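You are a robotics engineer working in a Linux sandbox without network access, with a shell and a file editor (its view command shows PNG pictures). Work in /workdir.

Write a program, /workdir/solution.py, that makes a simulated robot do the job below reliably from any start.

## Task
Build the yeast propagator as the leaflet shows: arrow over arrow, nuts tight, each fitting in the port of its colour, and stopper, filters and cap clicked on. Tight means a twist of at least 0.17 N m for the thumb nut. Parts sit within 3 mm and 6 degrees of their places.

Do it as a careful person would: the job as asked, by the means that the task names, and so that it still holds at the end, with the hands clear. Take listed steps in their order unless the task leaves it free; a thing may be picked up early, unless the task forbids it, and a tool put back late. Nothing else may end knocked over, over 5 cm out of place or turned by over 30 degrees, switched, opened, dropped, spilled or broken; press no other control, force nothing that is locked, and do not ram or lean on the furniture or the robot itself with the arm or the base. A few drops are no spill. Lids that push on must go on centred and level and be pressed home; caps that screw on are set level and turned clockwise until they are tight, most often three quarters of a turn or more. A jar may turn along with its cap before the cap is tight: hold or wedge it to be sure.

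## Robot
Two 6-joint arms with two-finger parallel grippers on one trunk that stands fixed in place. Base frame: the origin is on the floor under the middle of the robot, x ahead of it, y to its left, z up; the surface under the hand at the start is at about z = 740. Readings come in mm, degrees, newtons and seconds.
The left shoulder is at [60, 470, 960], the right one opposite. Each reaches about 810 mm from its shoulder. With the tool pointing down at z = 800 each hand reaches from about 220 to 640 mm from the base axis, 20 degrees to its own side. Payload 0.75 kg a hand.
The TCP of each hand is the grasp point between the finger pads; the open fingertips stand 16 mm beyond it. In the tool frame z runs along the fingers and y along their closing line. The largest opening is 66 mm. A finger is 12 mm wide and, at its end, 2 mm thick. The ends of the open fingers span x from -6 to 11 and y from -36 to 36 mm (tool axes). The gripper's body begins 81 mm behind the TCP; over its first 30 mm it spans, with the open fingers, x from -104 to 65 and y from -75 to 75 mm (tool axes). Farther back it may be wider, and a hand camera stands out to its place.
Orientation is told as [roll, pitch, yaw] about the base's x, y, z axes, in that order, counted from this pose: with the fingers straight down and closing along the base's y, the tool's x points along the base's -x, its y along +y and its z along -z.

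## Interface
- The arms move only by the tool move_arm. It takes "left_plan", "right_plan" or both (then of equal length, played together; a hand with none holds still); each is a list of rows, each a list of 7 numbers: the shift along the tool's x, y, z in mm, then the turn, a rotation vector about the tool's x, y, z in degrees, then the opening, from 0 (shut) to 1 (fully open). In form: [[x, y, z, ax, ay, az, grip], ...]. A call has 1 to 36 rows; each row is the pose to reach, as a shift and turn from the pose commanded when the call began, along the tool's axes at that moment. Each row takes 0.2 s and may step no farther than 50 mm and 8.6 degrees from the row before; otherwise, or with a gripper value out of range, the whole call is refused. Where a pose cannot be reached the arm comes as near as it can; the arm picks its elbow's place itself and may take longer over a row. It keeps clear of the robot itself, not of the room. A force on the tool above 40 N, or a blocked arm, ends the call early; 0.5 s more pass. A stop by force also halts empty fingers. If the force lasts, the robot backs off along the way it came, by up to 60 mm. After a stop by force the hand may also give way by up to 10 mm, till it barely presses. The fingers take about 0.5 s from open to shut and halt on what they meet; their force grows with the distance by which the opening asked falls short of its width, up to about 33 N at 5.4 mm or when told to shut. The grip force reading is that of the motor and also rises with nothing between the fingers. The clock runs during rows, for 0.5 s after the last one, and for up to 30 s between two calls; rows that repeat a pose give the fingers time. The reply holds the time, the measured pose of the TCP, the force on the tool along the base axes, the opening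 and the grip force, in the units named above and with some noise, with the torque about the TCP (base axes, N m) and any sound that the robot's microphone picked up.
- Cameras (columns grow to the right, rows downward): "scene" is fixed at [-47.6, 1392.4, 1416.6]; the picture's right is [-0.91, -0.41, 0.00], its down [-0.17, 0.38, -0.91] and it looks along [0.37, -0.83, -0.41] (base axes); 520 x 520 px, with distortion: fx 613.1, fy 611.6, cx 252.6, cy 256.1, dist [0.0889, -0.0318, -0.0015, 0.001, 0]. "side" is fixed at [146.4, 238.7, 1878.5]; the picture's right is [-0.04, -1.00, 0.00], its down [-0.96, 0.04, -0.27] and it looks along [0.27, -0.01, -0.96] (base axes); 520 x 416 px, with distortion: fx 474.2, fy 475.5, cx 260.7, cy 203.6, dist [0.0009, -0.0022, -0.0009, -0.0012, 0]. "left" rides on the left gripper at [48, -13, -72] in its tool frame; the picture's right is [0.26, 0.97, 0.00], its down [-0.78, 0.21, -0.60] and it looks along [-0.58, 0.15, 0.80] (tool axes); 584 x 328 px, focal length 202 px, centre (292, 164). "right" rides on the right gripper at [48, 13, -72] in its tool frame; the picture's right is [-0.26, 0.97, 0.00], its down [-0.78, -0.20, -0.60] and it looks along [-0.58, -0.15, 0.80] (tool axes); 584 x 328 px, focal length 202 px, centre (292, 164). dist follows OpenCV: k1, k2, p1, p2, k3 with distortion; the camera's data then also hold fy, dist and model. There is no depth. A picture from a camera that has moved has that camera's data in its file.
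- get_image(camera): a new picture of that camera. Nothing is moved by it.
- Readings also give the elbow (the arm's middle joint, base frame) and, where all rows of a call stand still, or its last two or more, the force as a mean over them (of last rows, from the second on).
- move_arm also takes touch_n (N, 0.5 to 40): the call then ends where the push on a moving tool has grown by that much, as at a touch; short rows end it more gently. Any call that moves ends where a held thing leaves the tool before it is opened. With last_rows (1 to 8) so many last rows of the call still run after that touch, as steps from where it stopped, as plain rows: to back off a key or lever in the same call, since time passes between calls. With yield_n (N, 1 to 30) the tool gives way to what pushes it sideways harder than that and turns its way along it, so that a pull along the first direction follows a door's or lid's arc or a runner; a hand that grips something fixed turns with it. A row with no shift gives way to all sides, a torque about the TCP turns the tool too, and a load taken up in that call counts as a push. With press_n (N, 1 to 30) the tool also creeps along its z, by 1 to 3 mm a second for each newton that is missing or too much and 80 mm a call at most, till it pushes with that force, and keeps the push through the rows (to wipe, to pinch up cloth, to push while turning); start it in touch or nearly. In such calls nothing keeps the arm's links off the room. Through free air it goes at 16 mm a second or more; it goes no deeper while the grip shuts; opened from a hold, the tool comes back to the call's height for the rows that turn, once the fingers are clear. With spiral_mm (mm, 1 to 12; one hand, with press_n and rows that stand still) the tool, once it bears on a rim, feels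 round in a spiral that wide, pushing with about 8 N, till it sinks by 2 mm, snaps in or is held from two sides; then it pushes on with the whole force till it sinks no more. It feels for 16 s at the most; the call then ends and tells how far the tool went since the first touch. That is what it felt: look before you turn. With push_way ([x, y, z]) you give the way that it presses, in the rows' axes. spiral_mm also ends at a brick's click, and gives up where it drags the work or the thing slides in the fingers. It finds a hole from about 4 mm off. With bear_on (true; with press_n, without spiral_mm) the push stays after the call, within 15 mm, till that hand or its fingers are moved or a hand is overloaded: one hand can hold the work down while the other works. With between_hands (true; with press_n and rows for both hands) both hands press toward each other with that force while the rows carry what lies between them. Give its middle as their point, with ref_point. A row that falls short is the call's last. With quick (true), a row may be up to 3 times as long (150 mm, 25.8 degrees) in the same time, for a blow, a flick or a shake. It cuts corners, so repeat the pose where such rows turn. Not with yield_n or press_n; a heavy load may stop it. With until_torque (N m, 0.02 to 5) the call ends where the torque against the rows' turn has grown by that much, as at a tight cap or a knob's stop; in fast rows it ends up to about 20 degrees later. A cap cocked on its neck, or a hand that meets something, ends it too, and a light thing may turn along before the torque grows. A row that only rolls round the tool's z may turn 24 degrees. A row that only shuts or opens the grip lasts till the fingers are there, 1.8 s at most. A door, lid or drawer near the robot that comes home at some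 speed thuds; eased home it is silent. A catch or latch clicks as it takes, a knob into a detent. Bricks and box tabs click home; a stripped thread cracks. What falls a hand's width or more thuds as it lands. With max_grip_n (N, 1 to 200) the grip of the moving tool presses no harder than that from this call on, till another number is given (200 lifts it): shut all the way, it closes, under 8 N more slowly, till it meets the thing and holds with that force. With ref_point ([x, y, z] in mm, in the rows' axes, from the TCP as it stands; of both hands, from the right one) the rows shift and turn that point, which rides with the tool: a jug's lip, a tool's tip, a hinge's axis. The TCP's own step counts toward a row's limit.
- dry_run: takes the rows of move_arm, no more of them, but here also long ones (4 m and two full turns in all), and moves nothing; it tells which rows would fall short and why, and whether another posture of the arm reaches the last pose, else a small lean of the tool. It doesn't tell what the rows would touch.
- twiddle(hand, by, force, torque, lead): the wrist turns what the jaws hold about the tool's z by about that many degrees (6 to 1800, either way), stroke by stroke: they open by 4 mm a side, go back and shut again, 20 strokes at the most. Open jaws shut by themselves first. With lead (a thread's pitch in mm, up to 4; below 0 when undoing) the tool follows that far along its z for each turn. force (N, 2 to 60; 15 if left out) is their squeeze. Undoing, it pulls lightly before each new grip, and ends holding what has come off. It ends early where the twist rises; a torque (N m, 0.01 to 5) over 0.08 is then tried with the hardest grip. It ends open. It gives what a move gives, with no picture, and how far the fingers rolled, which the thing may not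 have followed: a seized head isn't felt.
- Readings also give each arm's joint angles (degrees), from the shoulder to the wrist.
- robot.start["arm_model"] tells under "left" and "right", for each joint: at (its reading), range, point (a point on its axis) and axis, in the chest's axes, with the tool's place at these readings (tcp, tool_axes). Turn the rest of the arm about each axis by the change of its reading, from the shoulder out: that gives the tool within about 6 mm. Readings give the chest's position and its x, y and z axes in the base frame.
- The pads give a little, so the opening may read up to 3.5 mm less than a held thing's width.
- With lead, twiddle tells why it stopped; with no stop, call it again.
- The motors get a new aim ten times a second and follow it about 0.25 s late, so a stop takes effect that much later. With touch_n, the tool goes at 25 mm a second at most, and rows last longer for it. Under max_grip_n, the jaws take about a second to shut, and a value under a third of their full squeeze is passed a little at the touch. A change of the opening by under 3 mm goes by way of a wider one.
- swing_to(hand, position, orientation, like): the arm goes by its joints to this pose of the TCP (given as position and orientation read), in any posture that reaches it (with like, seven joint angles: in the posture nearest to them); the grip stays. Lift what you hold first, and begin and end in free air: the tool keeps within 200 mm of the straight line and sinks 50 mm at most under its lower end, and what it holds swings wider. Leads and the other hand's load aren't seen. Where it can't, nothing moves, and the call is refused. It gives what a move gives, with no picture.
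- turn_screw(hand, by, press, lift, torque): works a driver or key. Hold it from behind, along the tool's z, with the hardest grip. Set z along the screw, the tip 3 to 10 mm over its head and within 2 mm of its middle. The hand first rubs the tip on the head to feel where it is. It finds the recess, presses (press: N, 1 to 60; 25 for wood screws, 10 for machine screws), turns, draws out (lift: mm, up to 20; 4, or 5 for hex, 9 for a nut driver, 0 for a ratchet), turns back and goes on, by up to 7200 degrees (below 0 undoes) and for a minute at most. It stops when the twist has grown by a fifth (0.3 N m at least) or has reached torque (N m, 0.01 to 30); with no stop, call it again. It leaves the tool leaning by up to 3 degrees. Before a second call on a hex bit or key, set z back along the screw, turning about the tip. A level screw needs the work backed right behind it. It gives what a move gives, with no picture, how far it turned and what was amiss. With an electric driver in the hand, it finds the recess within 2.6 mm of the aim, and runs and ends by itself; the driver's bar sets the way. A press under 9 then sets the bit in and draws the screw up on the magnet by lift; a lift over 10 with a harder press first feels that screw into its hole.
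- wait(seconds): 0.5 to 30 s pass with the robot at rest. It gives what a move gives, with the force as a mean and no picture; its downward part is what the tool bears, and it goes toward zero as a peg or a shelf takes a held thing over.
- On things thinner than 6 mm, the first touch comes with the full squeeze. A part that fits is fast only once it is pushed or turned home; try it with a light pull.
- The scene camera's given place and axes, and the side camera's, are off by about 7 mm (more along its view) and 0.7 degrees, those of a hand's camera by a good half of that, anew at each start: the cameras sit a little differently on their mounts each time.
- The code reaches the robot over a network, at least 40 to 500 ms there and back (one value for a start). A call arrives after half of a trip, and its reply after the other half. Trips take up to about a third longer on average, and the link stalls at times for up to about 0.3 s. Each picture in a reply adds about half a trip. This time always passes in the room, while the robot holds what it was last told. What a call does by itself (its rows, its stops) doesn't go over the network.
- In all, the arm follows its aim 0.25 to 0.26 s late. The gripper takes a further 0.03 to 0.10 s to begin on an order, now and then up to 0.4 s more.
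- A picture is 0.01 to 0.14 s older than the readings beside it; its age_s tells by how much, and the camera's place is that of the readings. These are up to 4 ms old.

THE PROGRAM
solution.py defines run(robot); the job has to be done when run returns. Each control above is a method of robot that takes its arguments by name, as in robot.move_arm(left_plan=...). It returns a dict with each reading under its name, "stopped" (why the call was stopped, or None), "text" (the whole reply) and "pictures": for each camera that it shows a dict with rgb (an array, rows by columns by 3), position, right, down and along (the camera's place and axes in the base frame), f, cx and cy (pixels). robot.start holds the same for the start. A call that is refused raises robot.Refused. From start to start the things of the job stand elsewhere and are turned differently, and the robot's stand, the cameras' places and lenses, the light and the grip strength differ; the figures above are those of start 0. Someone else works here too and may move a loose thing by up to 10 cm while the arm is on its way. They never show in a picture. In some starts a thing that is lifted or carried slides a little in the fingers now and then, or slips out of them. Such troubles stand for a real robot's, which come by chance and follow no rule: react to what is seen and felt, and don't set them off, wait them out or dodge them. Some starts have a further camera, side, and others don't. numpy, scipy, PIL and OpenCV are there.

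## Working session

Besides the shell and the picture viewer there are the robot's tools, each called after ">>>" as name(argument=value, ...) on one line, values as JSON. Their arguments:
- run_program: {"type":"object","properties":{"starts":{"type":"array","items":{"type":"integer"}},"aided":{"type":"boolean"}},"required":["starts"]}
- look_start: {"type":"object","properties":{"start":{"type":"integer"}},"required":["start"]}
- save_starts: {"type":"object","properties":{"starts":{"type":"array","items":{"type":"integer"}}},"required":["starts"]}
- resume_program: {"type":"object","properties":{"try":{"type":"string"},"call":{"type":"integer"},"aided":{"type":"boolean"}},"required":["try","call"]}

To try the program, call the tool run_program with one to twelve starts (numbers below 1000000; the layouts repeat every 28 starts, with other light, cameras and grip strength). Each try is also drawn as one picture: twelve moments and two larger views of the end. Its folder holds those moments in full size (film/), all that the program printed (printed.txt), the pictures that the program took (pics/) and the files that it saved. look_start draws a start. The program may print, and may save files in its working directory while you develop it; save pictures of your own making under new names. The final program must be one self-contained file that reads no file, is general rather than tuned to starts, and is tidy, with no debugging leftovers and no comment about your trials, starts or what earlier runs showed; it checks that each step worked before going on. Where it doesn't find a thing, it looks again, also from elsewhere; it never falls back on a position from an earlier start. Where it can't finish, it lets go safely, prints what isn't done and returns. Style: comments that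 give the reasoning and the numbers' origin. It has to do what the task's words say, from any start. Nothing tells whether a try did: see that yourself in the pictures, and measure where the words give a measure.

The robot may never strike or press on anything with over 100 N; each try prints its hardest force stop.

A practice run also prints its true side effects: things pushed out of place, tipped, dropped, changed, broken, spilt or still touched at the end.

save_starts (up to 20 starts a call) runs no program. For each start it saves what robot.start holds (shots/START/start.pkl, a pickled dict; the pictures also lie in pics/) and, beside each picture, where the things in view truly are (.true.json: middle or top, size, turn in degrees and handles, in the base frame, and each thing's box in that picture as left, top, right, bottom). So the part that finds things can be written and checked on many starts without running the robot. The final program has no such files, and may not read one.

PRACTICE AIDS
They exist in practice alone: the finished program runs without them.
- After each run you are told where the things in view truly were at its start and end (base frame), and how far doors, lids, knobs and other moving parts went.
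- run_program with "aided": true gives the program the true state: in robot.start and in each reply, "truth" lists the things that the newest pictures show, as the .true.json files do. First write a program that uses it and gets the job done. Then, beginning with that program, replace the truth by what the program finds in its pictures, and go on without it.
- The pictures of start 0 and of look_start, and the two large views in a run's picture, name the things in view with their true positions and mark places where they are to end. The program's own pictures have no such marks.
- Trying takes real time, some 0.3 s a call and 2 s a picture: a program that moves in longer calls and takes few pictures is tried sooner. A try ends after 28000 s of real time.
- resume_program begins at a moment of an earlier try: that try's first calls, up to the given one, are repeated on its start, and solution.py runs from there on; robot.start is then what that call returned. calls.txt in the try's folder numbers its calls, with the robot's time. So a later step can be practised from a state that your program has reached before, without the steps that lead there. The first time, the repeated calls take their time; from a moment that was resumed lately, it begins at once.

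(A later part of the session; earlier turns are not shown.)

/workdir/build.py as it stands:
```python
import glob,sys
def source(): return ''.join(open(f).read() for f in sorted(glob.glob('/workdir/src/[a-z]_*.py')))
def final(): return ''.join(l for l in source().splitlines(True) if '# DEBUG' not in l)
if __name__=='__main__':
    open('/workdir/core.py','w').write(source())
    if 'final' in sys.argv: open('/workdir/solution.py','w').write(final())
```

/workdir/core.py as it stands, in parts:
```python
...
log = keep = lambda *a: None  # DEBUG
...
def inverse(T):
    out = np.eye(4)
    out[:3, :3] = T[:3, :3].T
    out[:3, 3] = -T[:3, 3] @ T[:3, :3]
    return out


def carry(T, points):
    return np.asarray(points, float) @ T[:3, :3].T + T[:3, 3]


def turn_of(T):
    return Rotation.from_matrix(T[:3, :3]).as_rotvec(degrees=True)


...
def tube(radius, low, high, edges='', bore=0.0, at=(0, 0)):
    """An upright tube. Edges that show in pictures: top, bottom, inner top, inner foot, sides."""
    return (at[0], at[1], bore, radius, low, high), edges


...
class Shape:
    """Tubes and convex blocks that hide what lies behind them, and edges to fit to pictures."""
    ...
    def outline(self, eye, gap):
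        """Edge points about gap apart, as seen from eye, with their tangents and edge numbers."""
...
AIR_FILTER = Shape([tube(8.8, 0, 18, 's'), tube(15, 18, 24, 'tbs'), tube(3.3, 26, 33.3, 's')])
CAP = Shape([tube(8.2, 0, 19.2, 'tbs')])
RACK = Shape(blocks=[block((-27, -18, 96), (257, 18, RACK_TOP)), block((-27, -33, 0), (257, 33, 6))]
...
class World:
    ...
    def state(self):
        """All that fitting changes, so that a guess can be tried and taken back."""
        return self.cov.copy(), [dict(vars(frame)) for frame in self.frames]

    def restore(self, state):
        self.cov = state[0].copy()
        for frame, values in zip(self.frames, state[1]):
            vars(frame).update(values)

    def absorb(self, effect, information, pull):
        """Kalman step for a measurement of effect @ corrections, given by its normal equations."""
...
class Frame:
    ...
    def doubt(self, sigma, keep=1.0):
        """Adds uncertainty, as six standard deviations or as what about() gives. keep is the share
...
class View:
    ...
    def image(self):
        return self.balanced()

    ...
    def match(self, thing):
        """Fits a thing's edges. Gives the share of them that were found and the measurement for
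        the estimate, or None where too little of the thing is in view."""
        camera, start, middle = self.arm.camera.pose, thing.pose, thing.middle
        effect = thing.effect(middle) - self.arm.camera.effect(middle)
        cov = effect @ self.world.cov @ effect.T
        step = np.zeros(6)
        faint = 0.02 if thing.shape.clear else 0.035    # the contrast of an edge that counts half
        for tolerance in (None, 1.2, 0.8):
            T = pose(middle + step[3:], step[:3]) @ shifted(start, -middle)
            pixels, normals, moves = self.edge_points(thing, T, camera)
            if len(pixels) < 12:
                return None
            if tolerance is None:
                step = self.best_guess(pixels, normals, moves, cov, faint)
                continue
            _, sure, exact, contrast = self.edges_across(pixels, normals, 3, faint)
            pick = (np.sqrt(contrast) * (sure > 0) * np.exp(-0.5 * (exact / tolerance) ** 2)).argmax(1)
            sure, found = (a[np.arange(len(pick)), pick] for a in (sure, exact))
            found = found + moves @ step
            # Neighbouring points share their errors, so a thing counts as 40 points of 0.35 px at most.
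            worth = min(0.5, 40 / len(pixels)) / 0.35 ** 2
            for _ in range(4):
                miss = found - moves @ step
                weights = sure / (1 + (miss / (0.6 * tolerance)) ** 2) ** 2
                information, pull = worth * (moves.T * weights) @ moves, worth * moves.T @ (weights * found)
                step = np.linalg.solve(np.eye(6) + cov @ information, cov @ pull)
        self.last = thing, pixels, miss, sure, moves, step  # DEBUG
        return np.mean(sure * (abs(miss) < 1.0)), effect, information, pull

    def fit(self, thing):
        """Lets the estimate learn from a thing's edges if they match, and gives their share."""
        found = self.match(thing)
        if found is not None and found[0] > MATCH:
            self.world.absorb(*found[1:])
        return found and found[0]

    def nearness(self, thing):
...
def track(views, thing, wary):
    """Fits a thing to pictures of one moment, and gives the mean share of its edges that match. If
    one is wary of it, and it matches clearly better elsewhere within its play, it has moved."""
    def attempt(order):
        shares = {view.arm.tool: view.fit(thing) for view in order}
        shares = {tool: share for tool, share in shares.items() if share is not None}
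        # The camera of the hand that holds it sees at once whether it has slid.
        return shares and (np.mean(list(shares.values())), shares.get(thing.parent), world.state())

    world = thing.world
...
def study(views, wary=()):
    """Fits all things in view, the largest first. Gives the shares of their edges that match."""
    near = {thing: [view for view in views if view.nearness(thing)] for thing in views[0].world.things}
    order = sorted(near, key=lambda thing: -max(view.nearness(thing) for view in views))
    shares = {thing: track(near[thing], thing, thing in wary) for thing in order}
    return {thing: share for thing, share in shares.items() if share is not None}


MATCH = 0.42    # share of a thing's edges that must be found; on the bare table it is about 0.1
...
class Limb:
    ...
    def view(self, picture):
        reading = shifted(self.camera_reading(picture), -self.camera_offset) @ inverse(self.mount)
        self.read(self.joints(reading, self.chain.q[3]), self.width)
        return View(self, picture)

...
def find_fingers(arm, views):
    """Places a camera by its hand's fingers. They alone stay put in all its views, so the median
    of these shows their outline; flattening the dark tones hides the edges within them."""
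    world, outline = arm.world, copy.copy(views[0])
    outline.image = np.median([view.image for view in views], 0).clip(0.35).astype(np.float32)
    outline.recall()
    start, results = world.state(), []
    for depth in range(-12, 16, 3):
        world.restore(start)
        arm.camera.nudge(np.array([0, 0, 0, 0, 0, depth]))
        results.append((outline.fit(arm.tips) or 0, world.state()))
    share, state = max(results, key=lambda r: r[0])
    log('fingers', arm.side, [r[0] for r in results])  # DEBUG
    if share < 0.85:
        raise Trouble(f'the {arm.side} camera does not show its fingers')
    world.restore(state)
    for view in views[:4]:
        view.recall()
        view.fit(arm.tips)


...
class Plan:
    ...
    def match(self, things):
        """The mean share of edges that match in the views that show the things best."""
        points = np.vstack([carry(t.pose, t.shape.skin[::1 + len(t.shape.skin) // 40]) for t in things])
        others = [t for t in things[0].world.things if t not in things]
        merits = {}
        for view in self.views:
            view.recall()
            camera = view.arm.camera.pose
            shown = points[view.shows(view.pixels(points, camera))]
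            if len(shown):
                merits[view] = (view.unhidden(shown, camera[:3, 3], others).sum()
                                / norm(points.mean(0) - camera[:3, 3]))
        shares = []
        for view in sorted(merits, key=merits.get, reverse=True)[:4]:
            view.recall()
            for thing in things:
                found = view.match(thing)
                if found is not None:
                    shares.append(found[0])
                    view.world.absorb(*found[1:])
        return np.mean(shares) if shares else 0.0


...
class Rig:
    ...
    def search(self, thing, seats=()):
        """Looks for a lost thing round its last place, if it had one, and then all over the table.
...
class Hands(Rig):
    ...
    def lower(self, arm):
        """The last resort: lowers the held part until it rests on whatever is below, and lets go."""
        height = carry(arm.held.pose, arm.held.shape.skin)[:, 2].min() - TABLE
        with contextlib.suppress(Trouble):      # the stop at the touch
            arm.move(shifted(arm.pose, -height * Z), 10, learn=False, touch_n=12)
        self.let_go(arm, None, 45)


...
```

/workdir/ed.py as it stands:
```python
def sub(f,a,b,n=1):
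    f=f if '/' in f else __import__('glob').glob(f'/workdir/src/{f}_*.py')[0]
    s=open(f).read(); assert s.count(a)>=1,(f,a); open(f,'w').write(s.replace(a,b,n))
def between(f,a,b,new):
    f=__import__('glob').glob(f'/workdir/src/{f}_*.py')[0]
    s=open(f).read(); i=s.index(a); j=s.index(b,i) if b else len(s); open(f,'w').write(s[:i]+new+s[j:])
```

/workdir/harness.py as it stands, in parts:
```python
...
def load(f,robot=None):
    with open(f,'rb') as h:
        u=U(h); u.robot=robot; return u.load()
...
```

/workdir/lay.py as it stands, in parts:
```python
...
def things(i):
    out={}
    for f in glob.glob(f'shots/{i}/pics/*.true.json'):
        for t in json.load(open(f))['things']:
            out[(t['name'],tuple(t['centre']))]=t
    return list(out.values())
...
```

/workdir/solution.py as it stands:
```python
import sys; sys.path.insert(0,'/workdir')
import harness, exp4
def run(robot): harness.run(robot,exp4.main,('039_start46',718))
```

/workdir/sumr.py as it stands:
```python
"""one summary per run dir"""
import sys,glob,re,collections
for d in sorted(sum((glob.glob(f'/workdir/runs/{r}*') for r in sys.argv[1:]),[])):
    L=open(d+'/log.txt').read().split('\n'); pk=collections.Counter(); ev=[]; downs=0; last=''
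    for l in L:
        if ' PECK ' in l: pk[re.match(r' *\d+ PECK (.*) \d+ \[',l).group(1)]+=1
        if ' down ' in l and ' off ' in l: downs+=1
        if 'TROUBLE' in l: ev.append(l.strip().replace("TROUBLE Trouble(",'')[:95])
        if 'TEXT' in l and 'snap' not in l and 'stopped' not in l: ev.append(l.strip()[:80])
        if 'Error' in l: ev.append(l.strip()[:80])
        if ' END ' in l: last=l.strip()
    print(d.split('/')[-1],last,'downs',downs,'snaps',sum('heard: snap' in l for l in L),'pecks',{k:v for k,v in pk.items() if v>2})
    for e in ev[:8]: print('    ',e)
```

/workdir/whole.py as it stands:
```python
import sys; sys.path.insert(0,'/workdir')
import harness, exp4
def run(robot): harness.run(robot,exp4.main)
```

```bash
cd /workdir; python sumr.py 040; ./lg 040 718 800 | cut -c1-100 | grep -v "REFUSED\|travel"| sed 's/ run .*//' | head -70; grep "closed\|PECK\|DIP\| moved [a-z]" runs/040_start46/log.txt | grep -v REFUSED| sed -E 's/\[ +/[/g; s/  +/ /g' | cut -c1-90 | tail -48
```

```text
040_start46 1316 END t 1891.20 real 708 downs 58 snaps 3 pecks {}
 719 r off [-.78 .85 .5] F [3.9 3.7 1.1]
 719 choose left sample pipe [inf inf inf inf]
 720 l off [-1.27 .67 .01] F [3.6 .0 2.2]
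 720 choose right sample pipe [5.21 4.97]
 721 r off [-.88 -1.37 -2.47] F [-4.0 -3.0 2.1]
 722 look r sample pipe:0.79
 723 r off [-.05 -3.3 -1.18] F [-3.4 -2.7 2.3]
 724 look r sample pipe:0.63
 726 down right off [.73 .37 -.03] [-.13 .15 -.19] F [-.1 .5 2.3]
 727 closed right sample pipe 16.5 20.4 at [-.1 -.98 -.54]
 728 r off [.31 .22 -3.24] F [.8 .8 -3.9]
 729 look r sample pipe:0.9
 729 CHECKPOINT sample pipe t 1144.2 real 15
 729 meet [339.91 -8.68 983.44]
 730 r off [.01 -.39 -.42] F [4.9 5.0 -3.2]
 733 r off [-.13 -1.37 .88] F [.6 .2 1.4]
 735 look r sample pipe:0.96
 736 l off [-2.01 .57 1.57] F [-1.0 .0 1.3]
 739 l off [1.05 .88 -.6] F [.5 -.1 1.3]
 741 look lr sample pipe:0.89
 743 down left off [.91 -.22 .18] [-.06 -.4 -.07] F [1.9 -1.2 2.2]
 745 look lr sample pipe:0.91
 746 closed left sample pipe 5.0 21.5 at [-1.27 .38 -.59]
 748 r off [.61 -.86 -.74] F [4.1 4.0 -3.1]
 750 look lr sample pipe:0.84 temperature probe:0.32 air pipe:0.33
 750 CHECKPOINT sample pipe t 1171.2 real 39
 750 meet [339.92 6.78 904.72]
 751 r off [1.11 -.83 1.04] F [.0 .5 2.6]
 753 look lr sample pipe:0.92
 755 r off [2.1 .49 .18] F [1.2 .0 2.5]
 755 down right off [2.06 .52 .19] [.06 -.23 .03] F [1.2 .0 2.5]
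 756 r off [.25 -.36 -1.43] F [.4 .6 -3.7]
 757 r off [.54 -.47 -.22] F [-.1 -.1 1.7]
 757 down right off [.53 -.46 -.22] [.1 .06 -.11] F [-.1 -.1 1.7]
 759 look lr sample pipe:0.91
 760 closed right sample pipe 5.0 20.8 at [-1.3 .23 -.16]
 762 l off [1.1 .18 -1.02] F [4.2 -3.5 -2.4]
 764 look lr sample pipe:0.92
 764 CHECKPOINT sample pipe t 1186.8 real 52
 764 meet [339.98 -8.42 940.1]
 765 l off [.73 2.44 2.31] F [-2.9 3.8 .0]
 768 l off [-.64 .73 -1.85] F [1.1 -2.1 2.6]
 770 look lr sample pipe:0.94
 772 down left off [.63 -.24 -.1] [-.04 -.22 -.22] F [.4 -.4 1.7]
 774 look lr sample pipe:0.92
 775 closed left sample pipe 16.7 20.5 at [-.03 .15 -1.4]
 777 r off [.8 -.49 -.73] F [3.8 2.9 -3.0]
 779 look lr sample pipe:0.88
 779 CHECKPOINT sample pipe t 1204.3 real 67
 779 seat sample pipe 6.58
 780 l off [.48 1.78 -.93] F [.8 -.6 1.5]
 780 watch 160
 781 r off [1. -.55 .81] F [-3.7 -5.6 .8]
 784 r off [-1.89 1.41 1.19] F [-5.0 -7.1 -.1]
 786 look lr sample pipe:0.88 head plate:0.89 stand:0.64
 788 down left off [-.12 .24 .4] [-.02 -.1 -.1] F [.0 -.8 2.4]
 790 look lr sample pipe:0.89 head plate:0.89 stand:0.64
 792 down left off [-.29 -.72 .31] [.06 -.17 -.07] F [.3 .1 3.1]
 793 PECK sample pipe 0 [-1.26 -1.37] -4.4 lean .24 F 1.5
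 795 look lr sample pipe:0.87
 796 DIP sample pipe 0 [.08 -.7] -11.43 lean .21 F 2.0
 798 look lr sample pipe:0.85
 799 l off [.34 -.46 1.8] F [-3.9 3.3 8.7]
 799 OFFSET sample pipe [-.6 -.83 -.2] [-.13 .22 -.14] w 16.7
 727 closed right sample pipe 16.50 20.40 at [-0.1 -0.98 -0.54]
 746 closed left sample pipe 5.00 21.50 at [-1.27 0.38 -0.59]
 760 closed right sample pipe 5.00 20.80 at [-1.3 0.23 -0.16]
 775 closed left sample pipe 16.70 20.50 at [-0.03 0.15 -1.4 ]
 793 PECK sample pipe 0 [-1.26 -1.37] -4.40 lean 0.24 F 1.50
 796 DIP sample pipe 0 [0.08 -0.7 ] -11.43 lean 0.21 F 2.00
 817 closed right air pipe 16.70 20.70 at [0.16 0.03 0.24]
 836 closed left air pipe 5.10 21.10 at [-1.07 0.22 0.49]
 850 closed right air pipe 5.00 20.90 at [-2.11 0.41 -0.06]
 862 closed left air pipe 16.70 20.60 at [0.84 -0.24 -0.68]
 877 PECK air pipe 0 [-0.26 0.05] -4.49 lean 0.35 F 0.10
 880 DIP air pipe 0 [-0.2 -0.07] -11.65 lean 0.06 F 1.60
 899 closed right temperature probe 16.80 20.80 at [-0.91 0.58 0.59]
 917 closed left temperature probe 10.60 21.20 at [-1.5 0.57 -0.14]
 929 closed right temperature probe 10.60 20.90 at [-0.31 0.48 0.09]
 946 closed left temperature probe 16.70 21.40 at [-0.21 0.01 -0.73]
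 965 PECK temperature probe 0 [-0.14 0.6 ] -3.82 lean 0.19 F 2.20
 968 DIP temperature probe 0 [0.31 -0.6 ] -10.10 lean 0.25 F 2.40
 987 closed right oxygen probe 16.90 21.60 at [0.54 0.86 -0.3 ]
1003 closed left oxygen probe 10.70 21.20 at [-1.38 -0.04 0.63]
1015 closed right oxygen probe 10.80 21.00 at [-1.4 0.76 -0.52]
1030 closed left oxygen probe 16.80 21.00 at [0.45 0.67 0.59]
1048 PECK oxygen probe 0 [0.82 0.51] -2.04 lean 0.08 F 1.00
1051 DIP oxygen probe 0 [-0.09 0.15] -13.47 lean 0.02 F 1.40
1070 closed right acidity probe 16.80 20.60 at [-0.35 0.42 -0.16]
1091 closed left acidity probe 11.00 20.50 at [-1.66 0.13 -0.23]
1103 closed right acidity probe 10.80 21.00 at [-2.14 0.36 0.57]
1118 closed left acidity probe 17.00 21.40 at [0.59 0.11 0.43]
1135 PECK acidity probe 0 [-0.73 0.19] -1.56 lean 0.03 F 1.00
1138 PECK acidity probe 1 [-0.28 -1. ] -3.20 lean 0.06 F 1.70
1141 DIP acidity probe 1 [-0.61 -0.17] -14.25 lean 0.01 F 1.30
1160 closed right condenser 24.80 21.20 at [0.44 -0.29 -0.05]
1173 closed left condenser 24.70 20.90 at [-0.28 0.62 -0.61]
1184 moved condenser 0.48 0.68 [-0.28 -0.12 -1.34] [2.58 4. -0.05]
1184 moved condenser 0.68 0.80 [1.49 0.79 -1.24] [2.24 2.11 -0.02]
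1191 PECK condenser 0 [0.48 0.24] -3.36 lean 0.10 F 2.20
1207 closed right cap 14.90 21.30 at [-0.46 0.41 0.03]
1225 closed left cap 15.20 21.10 at [-0.06 0.78 -0.4 ]
1240 PECK cap 0 [0.62 0.99] -4.36 lean 0.25 F 0.60
1242 moved cap 0.56 0.79 [-3.88 -0.65 3.1 ] [-0.22 6.1 0.04]
1242 moved cap 0.79 0.83 [-3.81 -0.62 2.84] [-0.22 6.15 0.05]
1245 PECK cap 1 [-0.49 -0.27] -4.43 lean 0.05 F 2.10
1247 moved cap 0.48 0.74 [-2.6 -0.01 1.34] [-0.2 8.85 0.06]
1262 closed left air filter 28.40 20.70 at [0.84 0.43 1.33]
1275 PECK air filter 0 [0.12 -0.11] -2.54 lean 0.23 F 1.20
1290 closed left exhaust filter 36.40 21.70 at [0.1 0.56 -0.96]
1307 PECK exhaust filter 0 [-0.02 -0.79] -3.15 lean 0.19 F 2.40
```

```bash
cd /workdir && ./lg 040 1226 1256 | cut -c1-110 | grep -v "REFUSED\|travel"| sed 's/ run .*//'; python show.py 040 1236,1237,1241,1242,1246,1247 crop=cap size=260 dots=2 cols=6 pad=2.2
```

```text
1226 l off [.34 -.84 -1.68] F [1.2 -2.5 -3.0]
1227 look l cap:0.91
1227 CHECKPOINT cap t 1773.5 real 582
1227 seat cap 1.63
1228 l off [-.16 .07 .28] F [7.3 -4.1 .6]
1228 watch 160
1229 r off [-.45 1.12 3.21] F [-2.7 -5.0 -.1]
1231 look lr stand:0.67 sample pipe:0.73 cap:0.57
1233 down left off [.1 .02 .19] [.01 -.08 -.01] F [.6 -.5 1.7]
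1235 look lr stand:0.65 sample pipe:0.69 cap:0.63
1237 down left off [-.36 -.66 .36] [-.14 -.15 -.06] F [.8 -.5 1.8]
1239 down left off [.45 -.01 .39] [-.24 .37 -.23] F [1.0 .6 2.3]
1240 PECK cap 0 [.62 .99] -4.36 lean .25 F .6
1242 moved cap .56 .79 [-3.88 -.65 3.1] [-.22 6.1 .04]
1242 moved cap .79 .83 [-3.81 -.62 2.84] [-.22 6.15 .05]
1242 look lr cap:0.83
1244 down left off [.1 .13 -.] [-.04 -.02 .25] F [-.5 -.6 1.6]
1245 PECK cap 1 [-.49 -.27] -4.43 lean .05 F 2.1
1247 moved cap .48 .74 [-2.6 -.01 1.34] [-.2 8.85 .06]
1247 look lr cap:0.74
1248 l off [-.42 -.95 5.84] F [2.2 -3.3 4.8]
1248 OFFSET cap [.94 .39 3.81] [.67 .09 -.34] w 15.2
1249 press 8 dq [-.08 -.03 .28 -.15 .28 -.04] F [1.0 -.4 11.8] at [465.51 232.01 941.76]
1249 OFFSET cap [1.83 -2.17 2.23] [.15 -.01 -.29] w 15.1
1250 TEXT move_arm heard: snap
1250 press 14 dq [-.01 .13 .1 -.03 .37 -.23] F [3.6 -2.0 17.1] at [463.95 232.96 939.82]
1250 OFFSET cap [1.81 -4.2 .33] [-.42 -.03 -.01] w 15.1
1252 l off [-.18 -.53 -.83] F [1.2 -1.0 -3.1]
1254 look lr cap:0.8
1254 OFFSET cap [-.24 . .63] [-.33 -.19 -.01] w 26.2
1254 CHECKPOINT cap t 1802.8 real 628
1255 r off [-2.26 -.74 1.37] F [4.2 2.1 1.3]
1255 choose left air filter [1.05 1.81]
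1256 l off [-.58 -.68 -1.74] F [.9 -1.4 2.1]Traceback (most recent call last):
  File "/workdir/show.py", line 23, in <module>
    rig,v=get(run,n,int(o.get('study',1)))
          ~~~^^^^^^^^^^^^^^^^^^^^^^^^^^^^^
  File "/workdir/show.py", line 9, in get
    rig,x=harness.load(f[0]); vs,wary=x if isinstance(x,tuple) else ([x],())
                       ~^^^
IndexError: list index out of range
```

View /workdir/v/a.png

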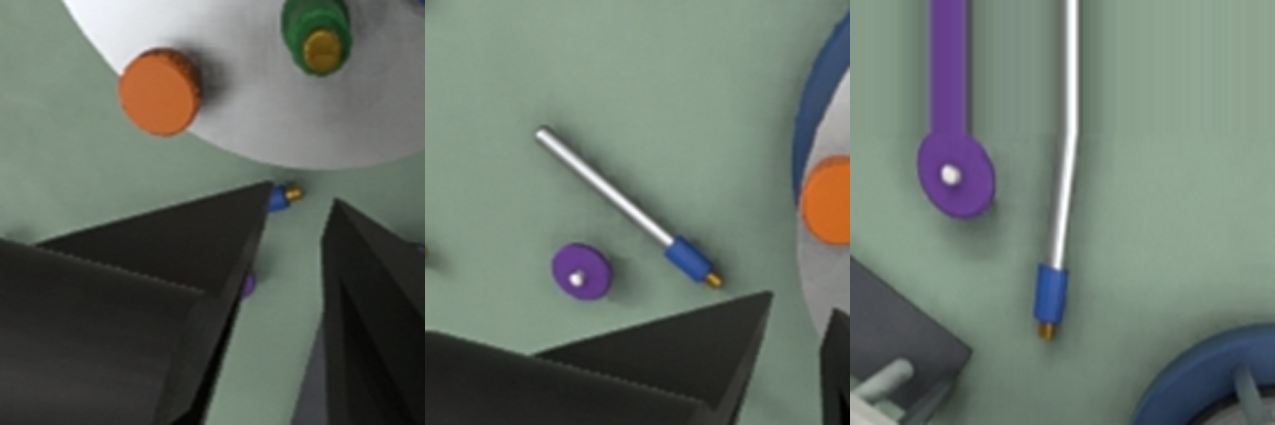

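```bash
cd /workdir && python show.py 040 1234,1235,1241,1242,1246,1247 crop=cap size=250 dots=2 cols=6 pad=2.2 && echo ok
```

```text
ok
```

View /workdir/v/a.png

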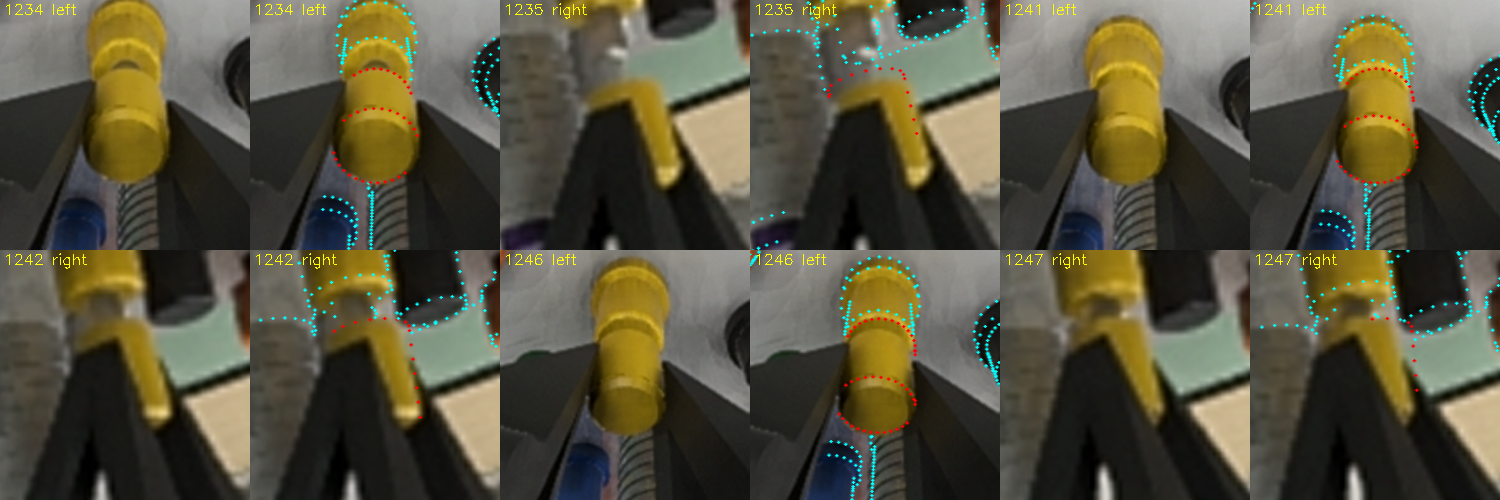

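```bash
cd /workdir && grep "look.*cap:" runs/040_start46/log.txt | cut -c1-50 | tr '\n' ';'; python show.py 040 1202,1204,1221,1227,1253,1254 crop=cap size=330 dots=2 cols=4 pad=1.35 && echo ok
```

```text
1202 look r cap:0.94;1204 look r cap:0.83;1209 look r cap:0.91;1211 look r vessel:0.30 cap:0.87;1217 look r cap:0.99;1220 look l cap:0.90;1222 look l stand:0.38 cap:0.87;1227 look l cap:0.91;1231 look lr stand:0.67 sample pipe:0.73 cap:0.57;1235 look lr stand:0.65 sample pipe:0.69 cap:0.63;1242 look lr cap:0.83;1247 look lr cap:0.74;1254 look lr cap:0.80;ok
```

```bash
cd /workdir && python show.py 040 1204,1209,1222,1227,1253,1254 crop=cap size=330 dots=2 cols=4 pad=1.35 && echo ok
```

```text
ok
```

View /workdir/v/a.png

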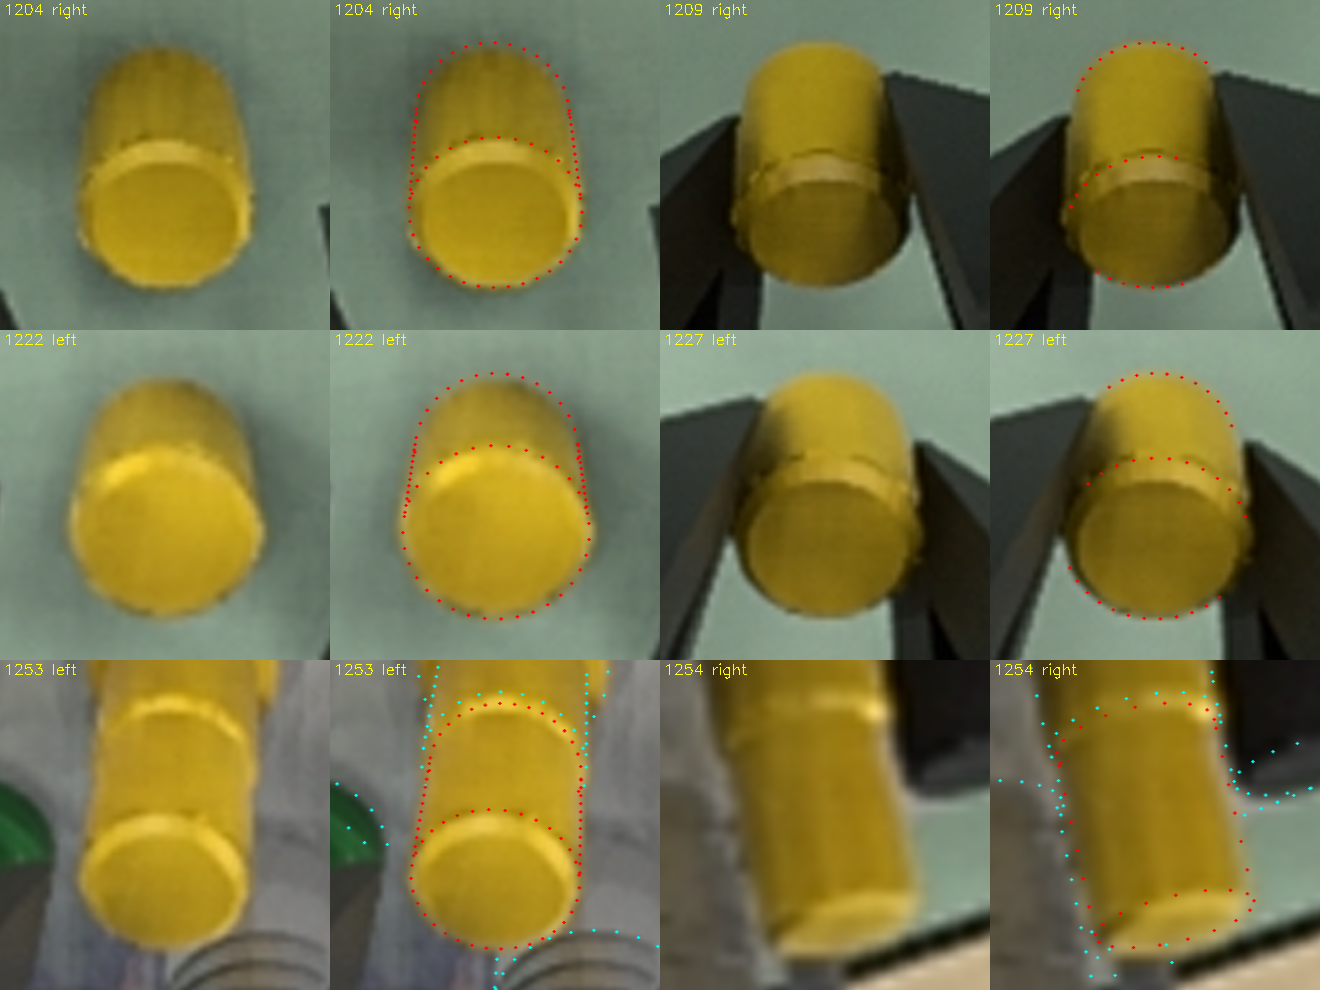

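```bash
cd /workdir && cat > t32.py <<'E'
"""profile fit of a small part on stored looks"""
import sys,glob,re,harness,numpy as np
import core as c
from core import tube,Shape
name=sys.argv[1]
MODELS={
 'cap':(lambda r,h,a,b:Shape([tube(r,0,h-b,'tbs'),tube(r-a,h-b,h,'t')]),[8,20,1.2,1.2],c.CAP),
 'stopper':(lambda r,h,a,b,s,k:Shape([tube(s,0,k,'s'),tube(r,k,h-b,'tbs'),tube(r-a,h-b,h,'t')]),[8.8,26.4,1.2,1.2,5.7,11],c.STOPPER),
 'nut':(lambda r,h,a,b,s,k:Shape([tube(s,0,k,'sb'),tube(r,k,h-b,'tbs'),tube(r-a,h-b,h,'t')]),[12.7,24.6,1.2,1.2,7.5,10],c.NUT),
}
make,p,old=MODELS[name]; items=[]
for d in sorted(glob.glob('runs/039*'))[:12:1 if name!='nut' else 3]+glob.glob('runs/040*'):
    for l in open(d+'/log.txt'):
        m=re.match(r' *(\d+) look (\w+) .*?('+name+r'(?: \d)?):(\S+)',l)
        if m and float(m.group(4))>.5:
            rig,(vs,wary)=harness.load(f'{d}/snap/{int(m.group(1)):04d}.pkl'); t=rig.parts[m.group(3)]
            if t not in wary or (t.parent in (rig.left.tool,rig.right.tool) and len(vs)==2): continue
            for v in vs: v.__dict__.pop('image',None)
            if t.parent is None or t.parent not in (rig.left.tool,rig.right.tool):
                rig.world.things.remove(t); c.study(vs); rig.world.things.append(t)
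            t.doubt(t.play/4); items.append((vs,t,rig.world.state()))
            for v in vs: v.image=v.image.astype(np.float32); v.rgb=None
    if len(items)>70: break
print(len(items),flush=True)
def score(shape):
    out=[]
    for vs,t,st in items:
        t.world.restore(st); t.shape=shape
        for v in vs:
            if v.match(t) is None: continue
            v.fit(t); _,px,miss,sure,_,_=v.last; out.append(np.mean(sure*np.exp(-miss**2/(2*.4**2))))
    return np.mean(out)
print('old',score(old)); p=np.array(p,float); best=score(make(*p)); print(p,best,flush=True)
for step in (.4,.2,.1):
    for _ in range(2):
        gain=False
        for i in range(len(p)):
            for s in (1,-1):
                while True:
                    q=p.copy(); q[i]+=s*step
                    if q[i]<.15: break
                    v=score(make(*q))
                    if v>best+5e-4: p,best,gain=q,v,True
                    else: break
        if not gain: break
    print(step,p,best,flush=True)
E
(python t32.py cap > v/cap.txt 2>&1 &) ; python t32.py stopper; cat v/cap.txt; python t32.py nut
```

```text
74
old 0.6760026899239909
[ 8.8 26.4  1.2  1.2  5.7 11. ] 0.5685670918343314
0.4 [ 8.8 26.   1.6  0.8  5.7 11. ] 0.5879307479438792
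0.2 [ 8.8 25.8  1.6  0.6  5.7 11.2] 0.5953583243380044
0.1 [ 8.8 25.8  1.5  0.6  5.7 11.2] 0.5979718565573351
70
old 0.6389920068013861
[ 8.  20.   1.2  1.2] 0.6054935394565224
0.4 [ 8.  20.   1.2  1.6] 0.6281336613133828
0.2 [ 8.2 19.8  1.2  1.6] 0.6419985909492822
0.1 [ 8.1 19.8  1.1  1.6] 0.6485303020618673
82
old 0.6956988940539768
[12.7 24.6  1.2  1.2  7.5 10. ] 0.5817644197114448
0.4 [12.7 25.   1.2  1.6  7.5  9.2] 0.6303650442260943
0.2 [12.7 24.6  1.2  1.6  7.5  8.8] 0.6413265633248919
0.1 [12.7 24.5  1.2  1.6  7.6  8.7] 0.6432837279691964
```

```bash
cd /workdir && cat > t33.py <<'E'
"""in-hand bias of shape models: shift from the pose at closing, by own camera and by the other"""
import sys,glob,re,harness,numpy as np
import core as c
from core import tube,Shape
def T(r,h,a,b,lower=[]): 
    k=lower[0][0][5] if lower else 0
    return Shape(lower+[tube(r,k,h-b,'tbs'),tube(r-a,h-b,h,'t')])
M={'cap':[c.CAP,T(8.1,19.8,1.1,1.6),T(8,20,1.2,1.3),T(7.9,19.8,1.1,1.4),Shape([tube(8,0,19.2,'tbs')])],
   'stopper':[c.STOPPER,T(8.8,25.8,1.5,.6,[tube(5.7,0,11.2,'s')]),T(8.8,26.2,1.2,1.2,[tube(5.7,0,11.2,'s')])],
   'nut':[c.NUT,T(12.7,24.5,1.2,1.6,[tube(7.6,0,8.7,'sb')]),Shape([tube(7.6,0,8.7,'sb'),tube(12.5,8.7,24.2,'tbs')])]}
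for name in sys.argv[1:]:
    R={}
    for d in sorted(glob.glob('runs/039*'))[:12:1 if name!='nut' else 2]+glob.glob('runs/040*'):
        L0=None
        for l in open(d+'/log.txt'):
            if re.search('closed left '+name,l): L0='next'
            if 'PECK' in l or 'CHECKPOINT' in l and False: L0=None
            m=re.match(r' *(\d+) look (l|lr) .*?('+name+r'(?: \d)?):(\S+)',l)
            if not m or L0 is None: continue
            rig,(vs,wary)=harness.load(f'{d}/snap/{int(m.group(1)):04d}.pkl'); t=rig.parts[m.group(3)]
            if t.parent is not rig.left.tool: L0=None; continue
            if isinstance(L0,str): L0=t.local.copy()
            if len(vs)<2: continue
            for v in vs: v.__dict__.pop('image',None)
            rig.world.things.remove(t); c.study(vs); rig.world.things.append(t)
            t.local=L0; t.doubt(t.play/3,0); st=rig.world.state()
            for k,s in enumerate(M[name]):
                row=[]
                for use in ([0],[0,1]):
                    rig.world.restore(st); t.shape=s; sh=[vs[i].fit(t) or 0 for i in use]
                    D=c.carry(t.local,10*c.Z)-c.carry(L0,10*c.Z); row+=[*D,c.turn_of(t.local@c.inverse(L0))[1],sh[-1]]
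                R.setdefault(k,[]).append(row)
    for k,r in R.items(): r=np.array(r); print(name,k,len(r),'med',np.median(r,0),'sd',r.std(0))
E
(python t33.py cap stopper > v/cap.txt 2>&1 &) ; python t33.py nut; sleep 20; cat v/cap.txt
```

```text
nut 0 36 med [-0.36  0.04 -0.15 -1.43  0.76 -0.36  0.02 -0.18 -1.34  0.62] sd [0.81 0.06 0.87 1.43 0.09 0.8  0.06 0.86 1.43 0.17]
nut 1 36 med [-0.74  0.07 -0.51  0.74  0.88 -0.74  0.07 -0.58  0.77  0.6 ] sd [0.75 0.05 0.83 0.27 0.04 0.76 0.05 0.83 0.27 0.19]
nut 2 36 med [-1.09  0.12  0.49 -1.35  0.86 -1.06  0.11  0.47 -1.34  0.41] sd [0.76 0.05 0.85 0.41 0.04 0.76 0.05 0.86 0.42 0.14]
cap 0 20 med [-0.3   0.04 -0.23 -0.65  0.87 -0.26  0.03 -0.34 -0.65  0.31] sd [0.52 0.07 1.28 0.96 0.08 0.53 0.07 1.23 0.98 0.23]
cap 1 20 med [ 0.01  0.03 -1.56  0.86  0.89  0.08  0.01 -1.58  0.86  0.  ] sd [0.39 0.08 0.9  0.37 0.05 0.36 0.07 0.74 0.38 0.45]
cap 2 20 med [ 0.21  0.02 -1.91 -0.02  0.88  0.28  0.   -1.91 -0.04  0.  ] sd [0.42 0.06 0.87 0.41 0.05 0.39 0.06 0.79 0.4  0.46]
cap 3 20 med [ 0.48 -0.   -2.41  0.23  0.89  0.49 -0.   -2.34  0.23  0.  ] sd [0.34 0.07 0.77 0.33 0.05 0.34 0.07 0.8  0.34 0.42]
cap 4 20 med [ 0.08  0.03 -1.03 -0.55  0.88  0.21  0.01 -1.03 -0.57  0.37] sd [0.53 0.07 1.21 0.52 0.05 0.52 0.06 1.08 0.5  0.28]
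stopper 0 22 med [0.44 0.02 0.3  0.6  0.87 0.44 0.02 0.29 0.57 0.39] sd [0.37 0.07 0.52 1.05 0.07 0.34 0.07 0.5  1.03 0.47]
stopper 1 22 med [ 0.45  0.   -0.45 -1.01  0.8   0.44  0.01 -0.48 -1.04  0.81] sd [0.43 0.08 0.43 1.16 0.08 0.38 0.08 0.37 1.17 0.46]
stopper 2 22 med [ 0.29 -0.02 -0.37 -0.74  0.81  0.26 -0.02 -0.41 -0.7   0.85] sd [0.47 0.06 0.36 1.23 0.05 0.42 0.05 0.28 1.24 0.43]
```

```bash
cd /workdir && python - <<'E'
from ed import *
sub('b',"CAP = Shape([tube(8.2, 0, 19.2, 'tbs')])","CAP = Shape([tube(8.05, 0, 18.5, 'tbs'), tube(6.9, 18.5, 19.9, 't')])")
sub('c','''        """Fits a thing's edges. Gives the share of them that were found and the measurement for
        the estimate, or None where too little of the thing is in view."""''','''        """Fits a thing's edges. Gives how surely each point on them was found and the measurement
        for the estimate, or None where too little of the thing is in view."""''')
sub('c','return np.mean(sure * (abs(miss) < 1.0)), effect','return sure * (abs(miss) < 1.0), effect')
sub('c','''if they match, and gives their share."""
        found = self.match(thing)
        if found is not None and found[0] > MATCH:
            self.world.absorb(*found[1:])
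        return found and found[0]
''','''if they match. Gives how well each point does."""
        if (found := self.match(thing)) is None:
            return []
        if found[0].mean() > MATCH:
            self.world.absorb(*found[1:])
        return found[0].tolist()
''')
sub('c','''        shares = {view.arm.tool: view.fit(thing) for view in order}
        shares = {tool: share for tool, share in shares.items() if share is not None}
        # The camera of the hand that holds it sees at once whether it has slid.
        return shares and (np.mean(list(shares.values())), shares.get(thing.parent), world.state())
''','''        hits = {view.arm.tool: view.fit(thing) for view in order}
        every, own = sum(hits.values(), []), hits.get(thing.parent)
        # The camera of the hand that holds it sees at once whether it has slid.
        return every and (np.mean(every), own and np.mean(own), world.state())
''')
sub('c','gives the mean share of its edges','gives the share of its edges')
sub('e','(outline.fit(arm.tips) or 0, world','(np.mean(outline.fit(arm.tips) or 0), world')
sub('e','shares.append(found[0])','shares.append(found[0].mean())')
E
python build.py; cat > t34.py <<'E'
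"""replays the in-hand looks at a part, carrying its pose along"""
import sys,glob,re,harness,numpy as np
import core as c
name=sys.argv[1]; c.log=lambda *a: print('   ',*[harness.fmt(x) for x in a])
for d in sum((sorted(glob.glob(f'runs/{a}*')) for a in sys.argv[2:]),[]):
    L=None; out=[]; c.log=lambda *a: out.append('M'+str(a[4].round(0)))
    for l in open(d+'/log.txt'):
        if 'PECK '+name in l: out.append('peck')
        m=re.match(r' *(\d+) look (\w+) .*?('+name+r'):(\S+)',l)
        if not m: continue
        rig,(vs,wary)=harness.load(f'{d}/snap/{int(m.group(1)):04d}.pkl'); t=rig.parts[name]
        if t.parent not in (rig.left.tool,rig.right.tool) or t not in wary: L=None; continue
        key=(t.parent is rig.left.tool)
        if L is None or key!=K: L=L0=t.local.copy(); K=key; t.doubt(t.play/4); out.append('|')
        t.local=L
        for v in vs: v.__dict__.pop('image',None)
        s=c.study(vs,wary).get(t,0); L=t.local.copy(); D=c.carry(L,t.shape.middle)-c.carry(L0,t.shape.middle)
        out.append(f'{s:.2f}({D[0]:.1f},{D[2]:.1f},{c.turn_of(L@c.inverse(L0))[1]:.0f})')
    print(d[-7:],' '.join(out),flush=True)
E
python t34.py cap 040 039_start41 039_start45 039_start47 038_start37 039_start40 039_start48; python t34.py "temperature probe" 039_start51 038_start37 | cut -c1-400;  python t34.py stopper 037_start28 039_start51;  python t34.py gasket 038_start34
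```

```text
start46 | 0.91(-0.3,-1.0,0) 0.91(-0.2,-1.1,0) | 0.85(-0.2,-0.4,-0) 0.84(0.0,-0.9,-0) 0.84(0.1,-0.8,0) peck 0.79(0.1,-0.8,1) peck M[-1.  0. -0.] 0.84(-0.0,-0.3,9)
start41 | 0.91(-0.2,-1.2,0) 0.88(-0.2,-1.2,0) | 0.83(-0.2,0.1,0) 0.90(0.3,0.3,0) 0.87(0.5,0.3,1) peck 0.86(0.5,0.4,1) peck 0.82(0.6,0.4,2)
start45 | 0.93(1.1,-1.1,1) 0.88(1.1,-1.2,1) | 0.83(-0.0,-0.6,-0) 0.78(0.1,-1.0,-0) 0.73(0.3,-1.3,-0) peck peck 0.80(0.3,-1.2,0)
start47 | 0.91(0.0,-0.9,0) 0.87(0.0,-1.0,0) | 0.91(0.0,-1.1,0) 0.87(0.2,-1.5,-0) 0.86(0.1,-1.3,0) peck 0.84(0.2,-1.3,0) peck M[-1. -0. -0.] 0.91(-0.0,-1.2,5) peck 0.85(-0.0,-1.0,5)
start37 | 0.78(0.3,-0.5,0) 0.87(0.4,-0.7,0) | 0.74(-0.1,-1.3,-0) 0.82(0.2,-2.0,-0) 0.78(0.3,-2.0,0) peck 0.79(0.6,-2.0,0)
start40 | 0.95(-0.2,-1.9,1) 0.96(-0.1,-2.1,1) 0.94(-0.2,-1.9,1) peck 0.94(-0.1,-2.1,1)
start48 | 0.92(-0.1,-1.5,-0) 0.90(0.2,-1.8,-0) 0.88(0.2,-1.8,-0) peck 0.85(0.4,-2.0,0)
start51 | M[  2.   3. -13.] 0.92(12.3,5.3,-1) 0.88(12.2,5.4,-1) 0.89(12.5,4.8,-1) 0.88(12.6,4.4,-1) 0.88(12.8,4.3,-1) 0.89(12.9,4.3,-1) 0.89(13.0,4.2,-1) 0.92(12.7,4.5,-1) 0.89(12.7,4.5,-1) 0.89(12.7,4.3,-1) 0.88(12.6,4.7,-1) 0.89(12.6,4.5,-1) 0.89(12.6,4.6,-1) 0.89(12.6,4.5,-1) 0.85(12.5,4.9,-1) 0.87(12.5,4.7,-1) 0.87(12.6,4.5,-1) M[ 0.  3. -3.] 0.91(15.5,6.9,-2) 0.92(15.8,5.8,-1) 0.90(15.7,5.4,-
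start37 | M[ 0. -0. -4.] M[ 0. -0. -8.] 0.95(7.4,2.3,0) 0.93(7.4,2.4,0) 0.93(7.5,2.0,0) 0.88(7.1,1.6,0) 0.87(7.1,1.6,0) | M[ 0. -1. -6.] 0.94(1.9,5.8,0) 0.91(2.6,5.3,1) 0.93(2.8,5.3,1) peck 0.91(2.8,5.2,1)
start28 | 0.90(0.1,-0.1,1) 0.88(0.0,-0.1,1) | 0.90(0.8,-1.1,-2) M[ 1. -0. -5.] M[ 1. -0. -5.] M[ 1.  0. -6.] 0.96(0.0,4.4,1) 0.88(0.0,4.5,1) peck
start51 | 0.89(-0.1,-0.4,1) 0.90(-0.0,-0.3,1) | 0.78(0.3,-0.4,-2) M[0. 0. 0.] 0.82(0.3,-0.6,-3) 0.78(0.5,-0.9,-3) peck 0.80(0.7,-1.1,-3) peck 0.81(0.7,-1.2,-3)
start34 | 1.00(-0.8,0.2,-0) M[ 0. -0. -6.] M[ 0.  0. -8.] 0.91(-1.1,8.1,-0) 0.85(-1.1,8.0,-0) peck peck 0.86(-1.1,7.9,-0)
```

```bash
cd /workdir && cp whole.py solution.py && python plan.py 3 24 2>&1 | cut -c1-300
```

```text
3 t34 rows4424 
24 t32 rows4521 
```

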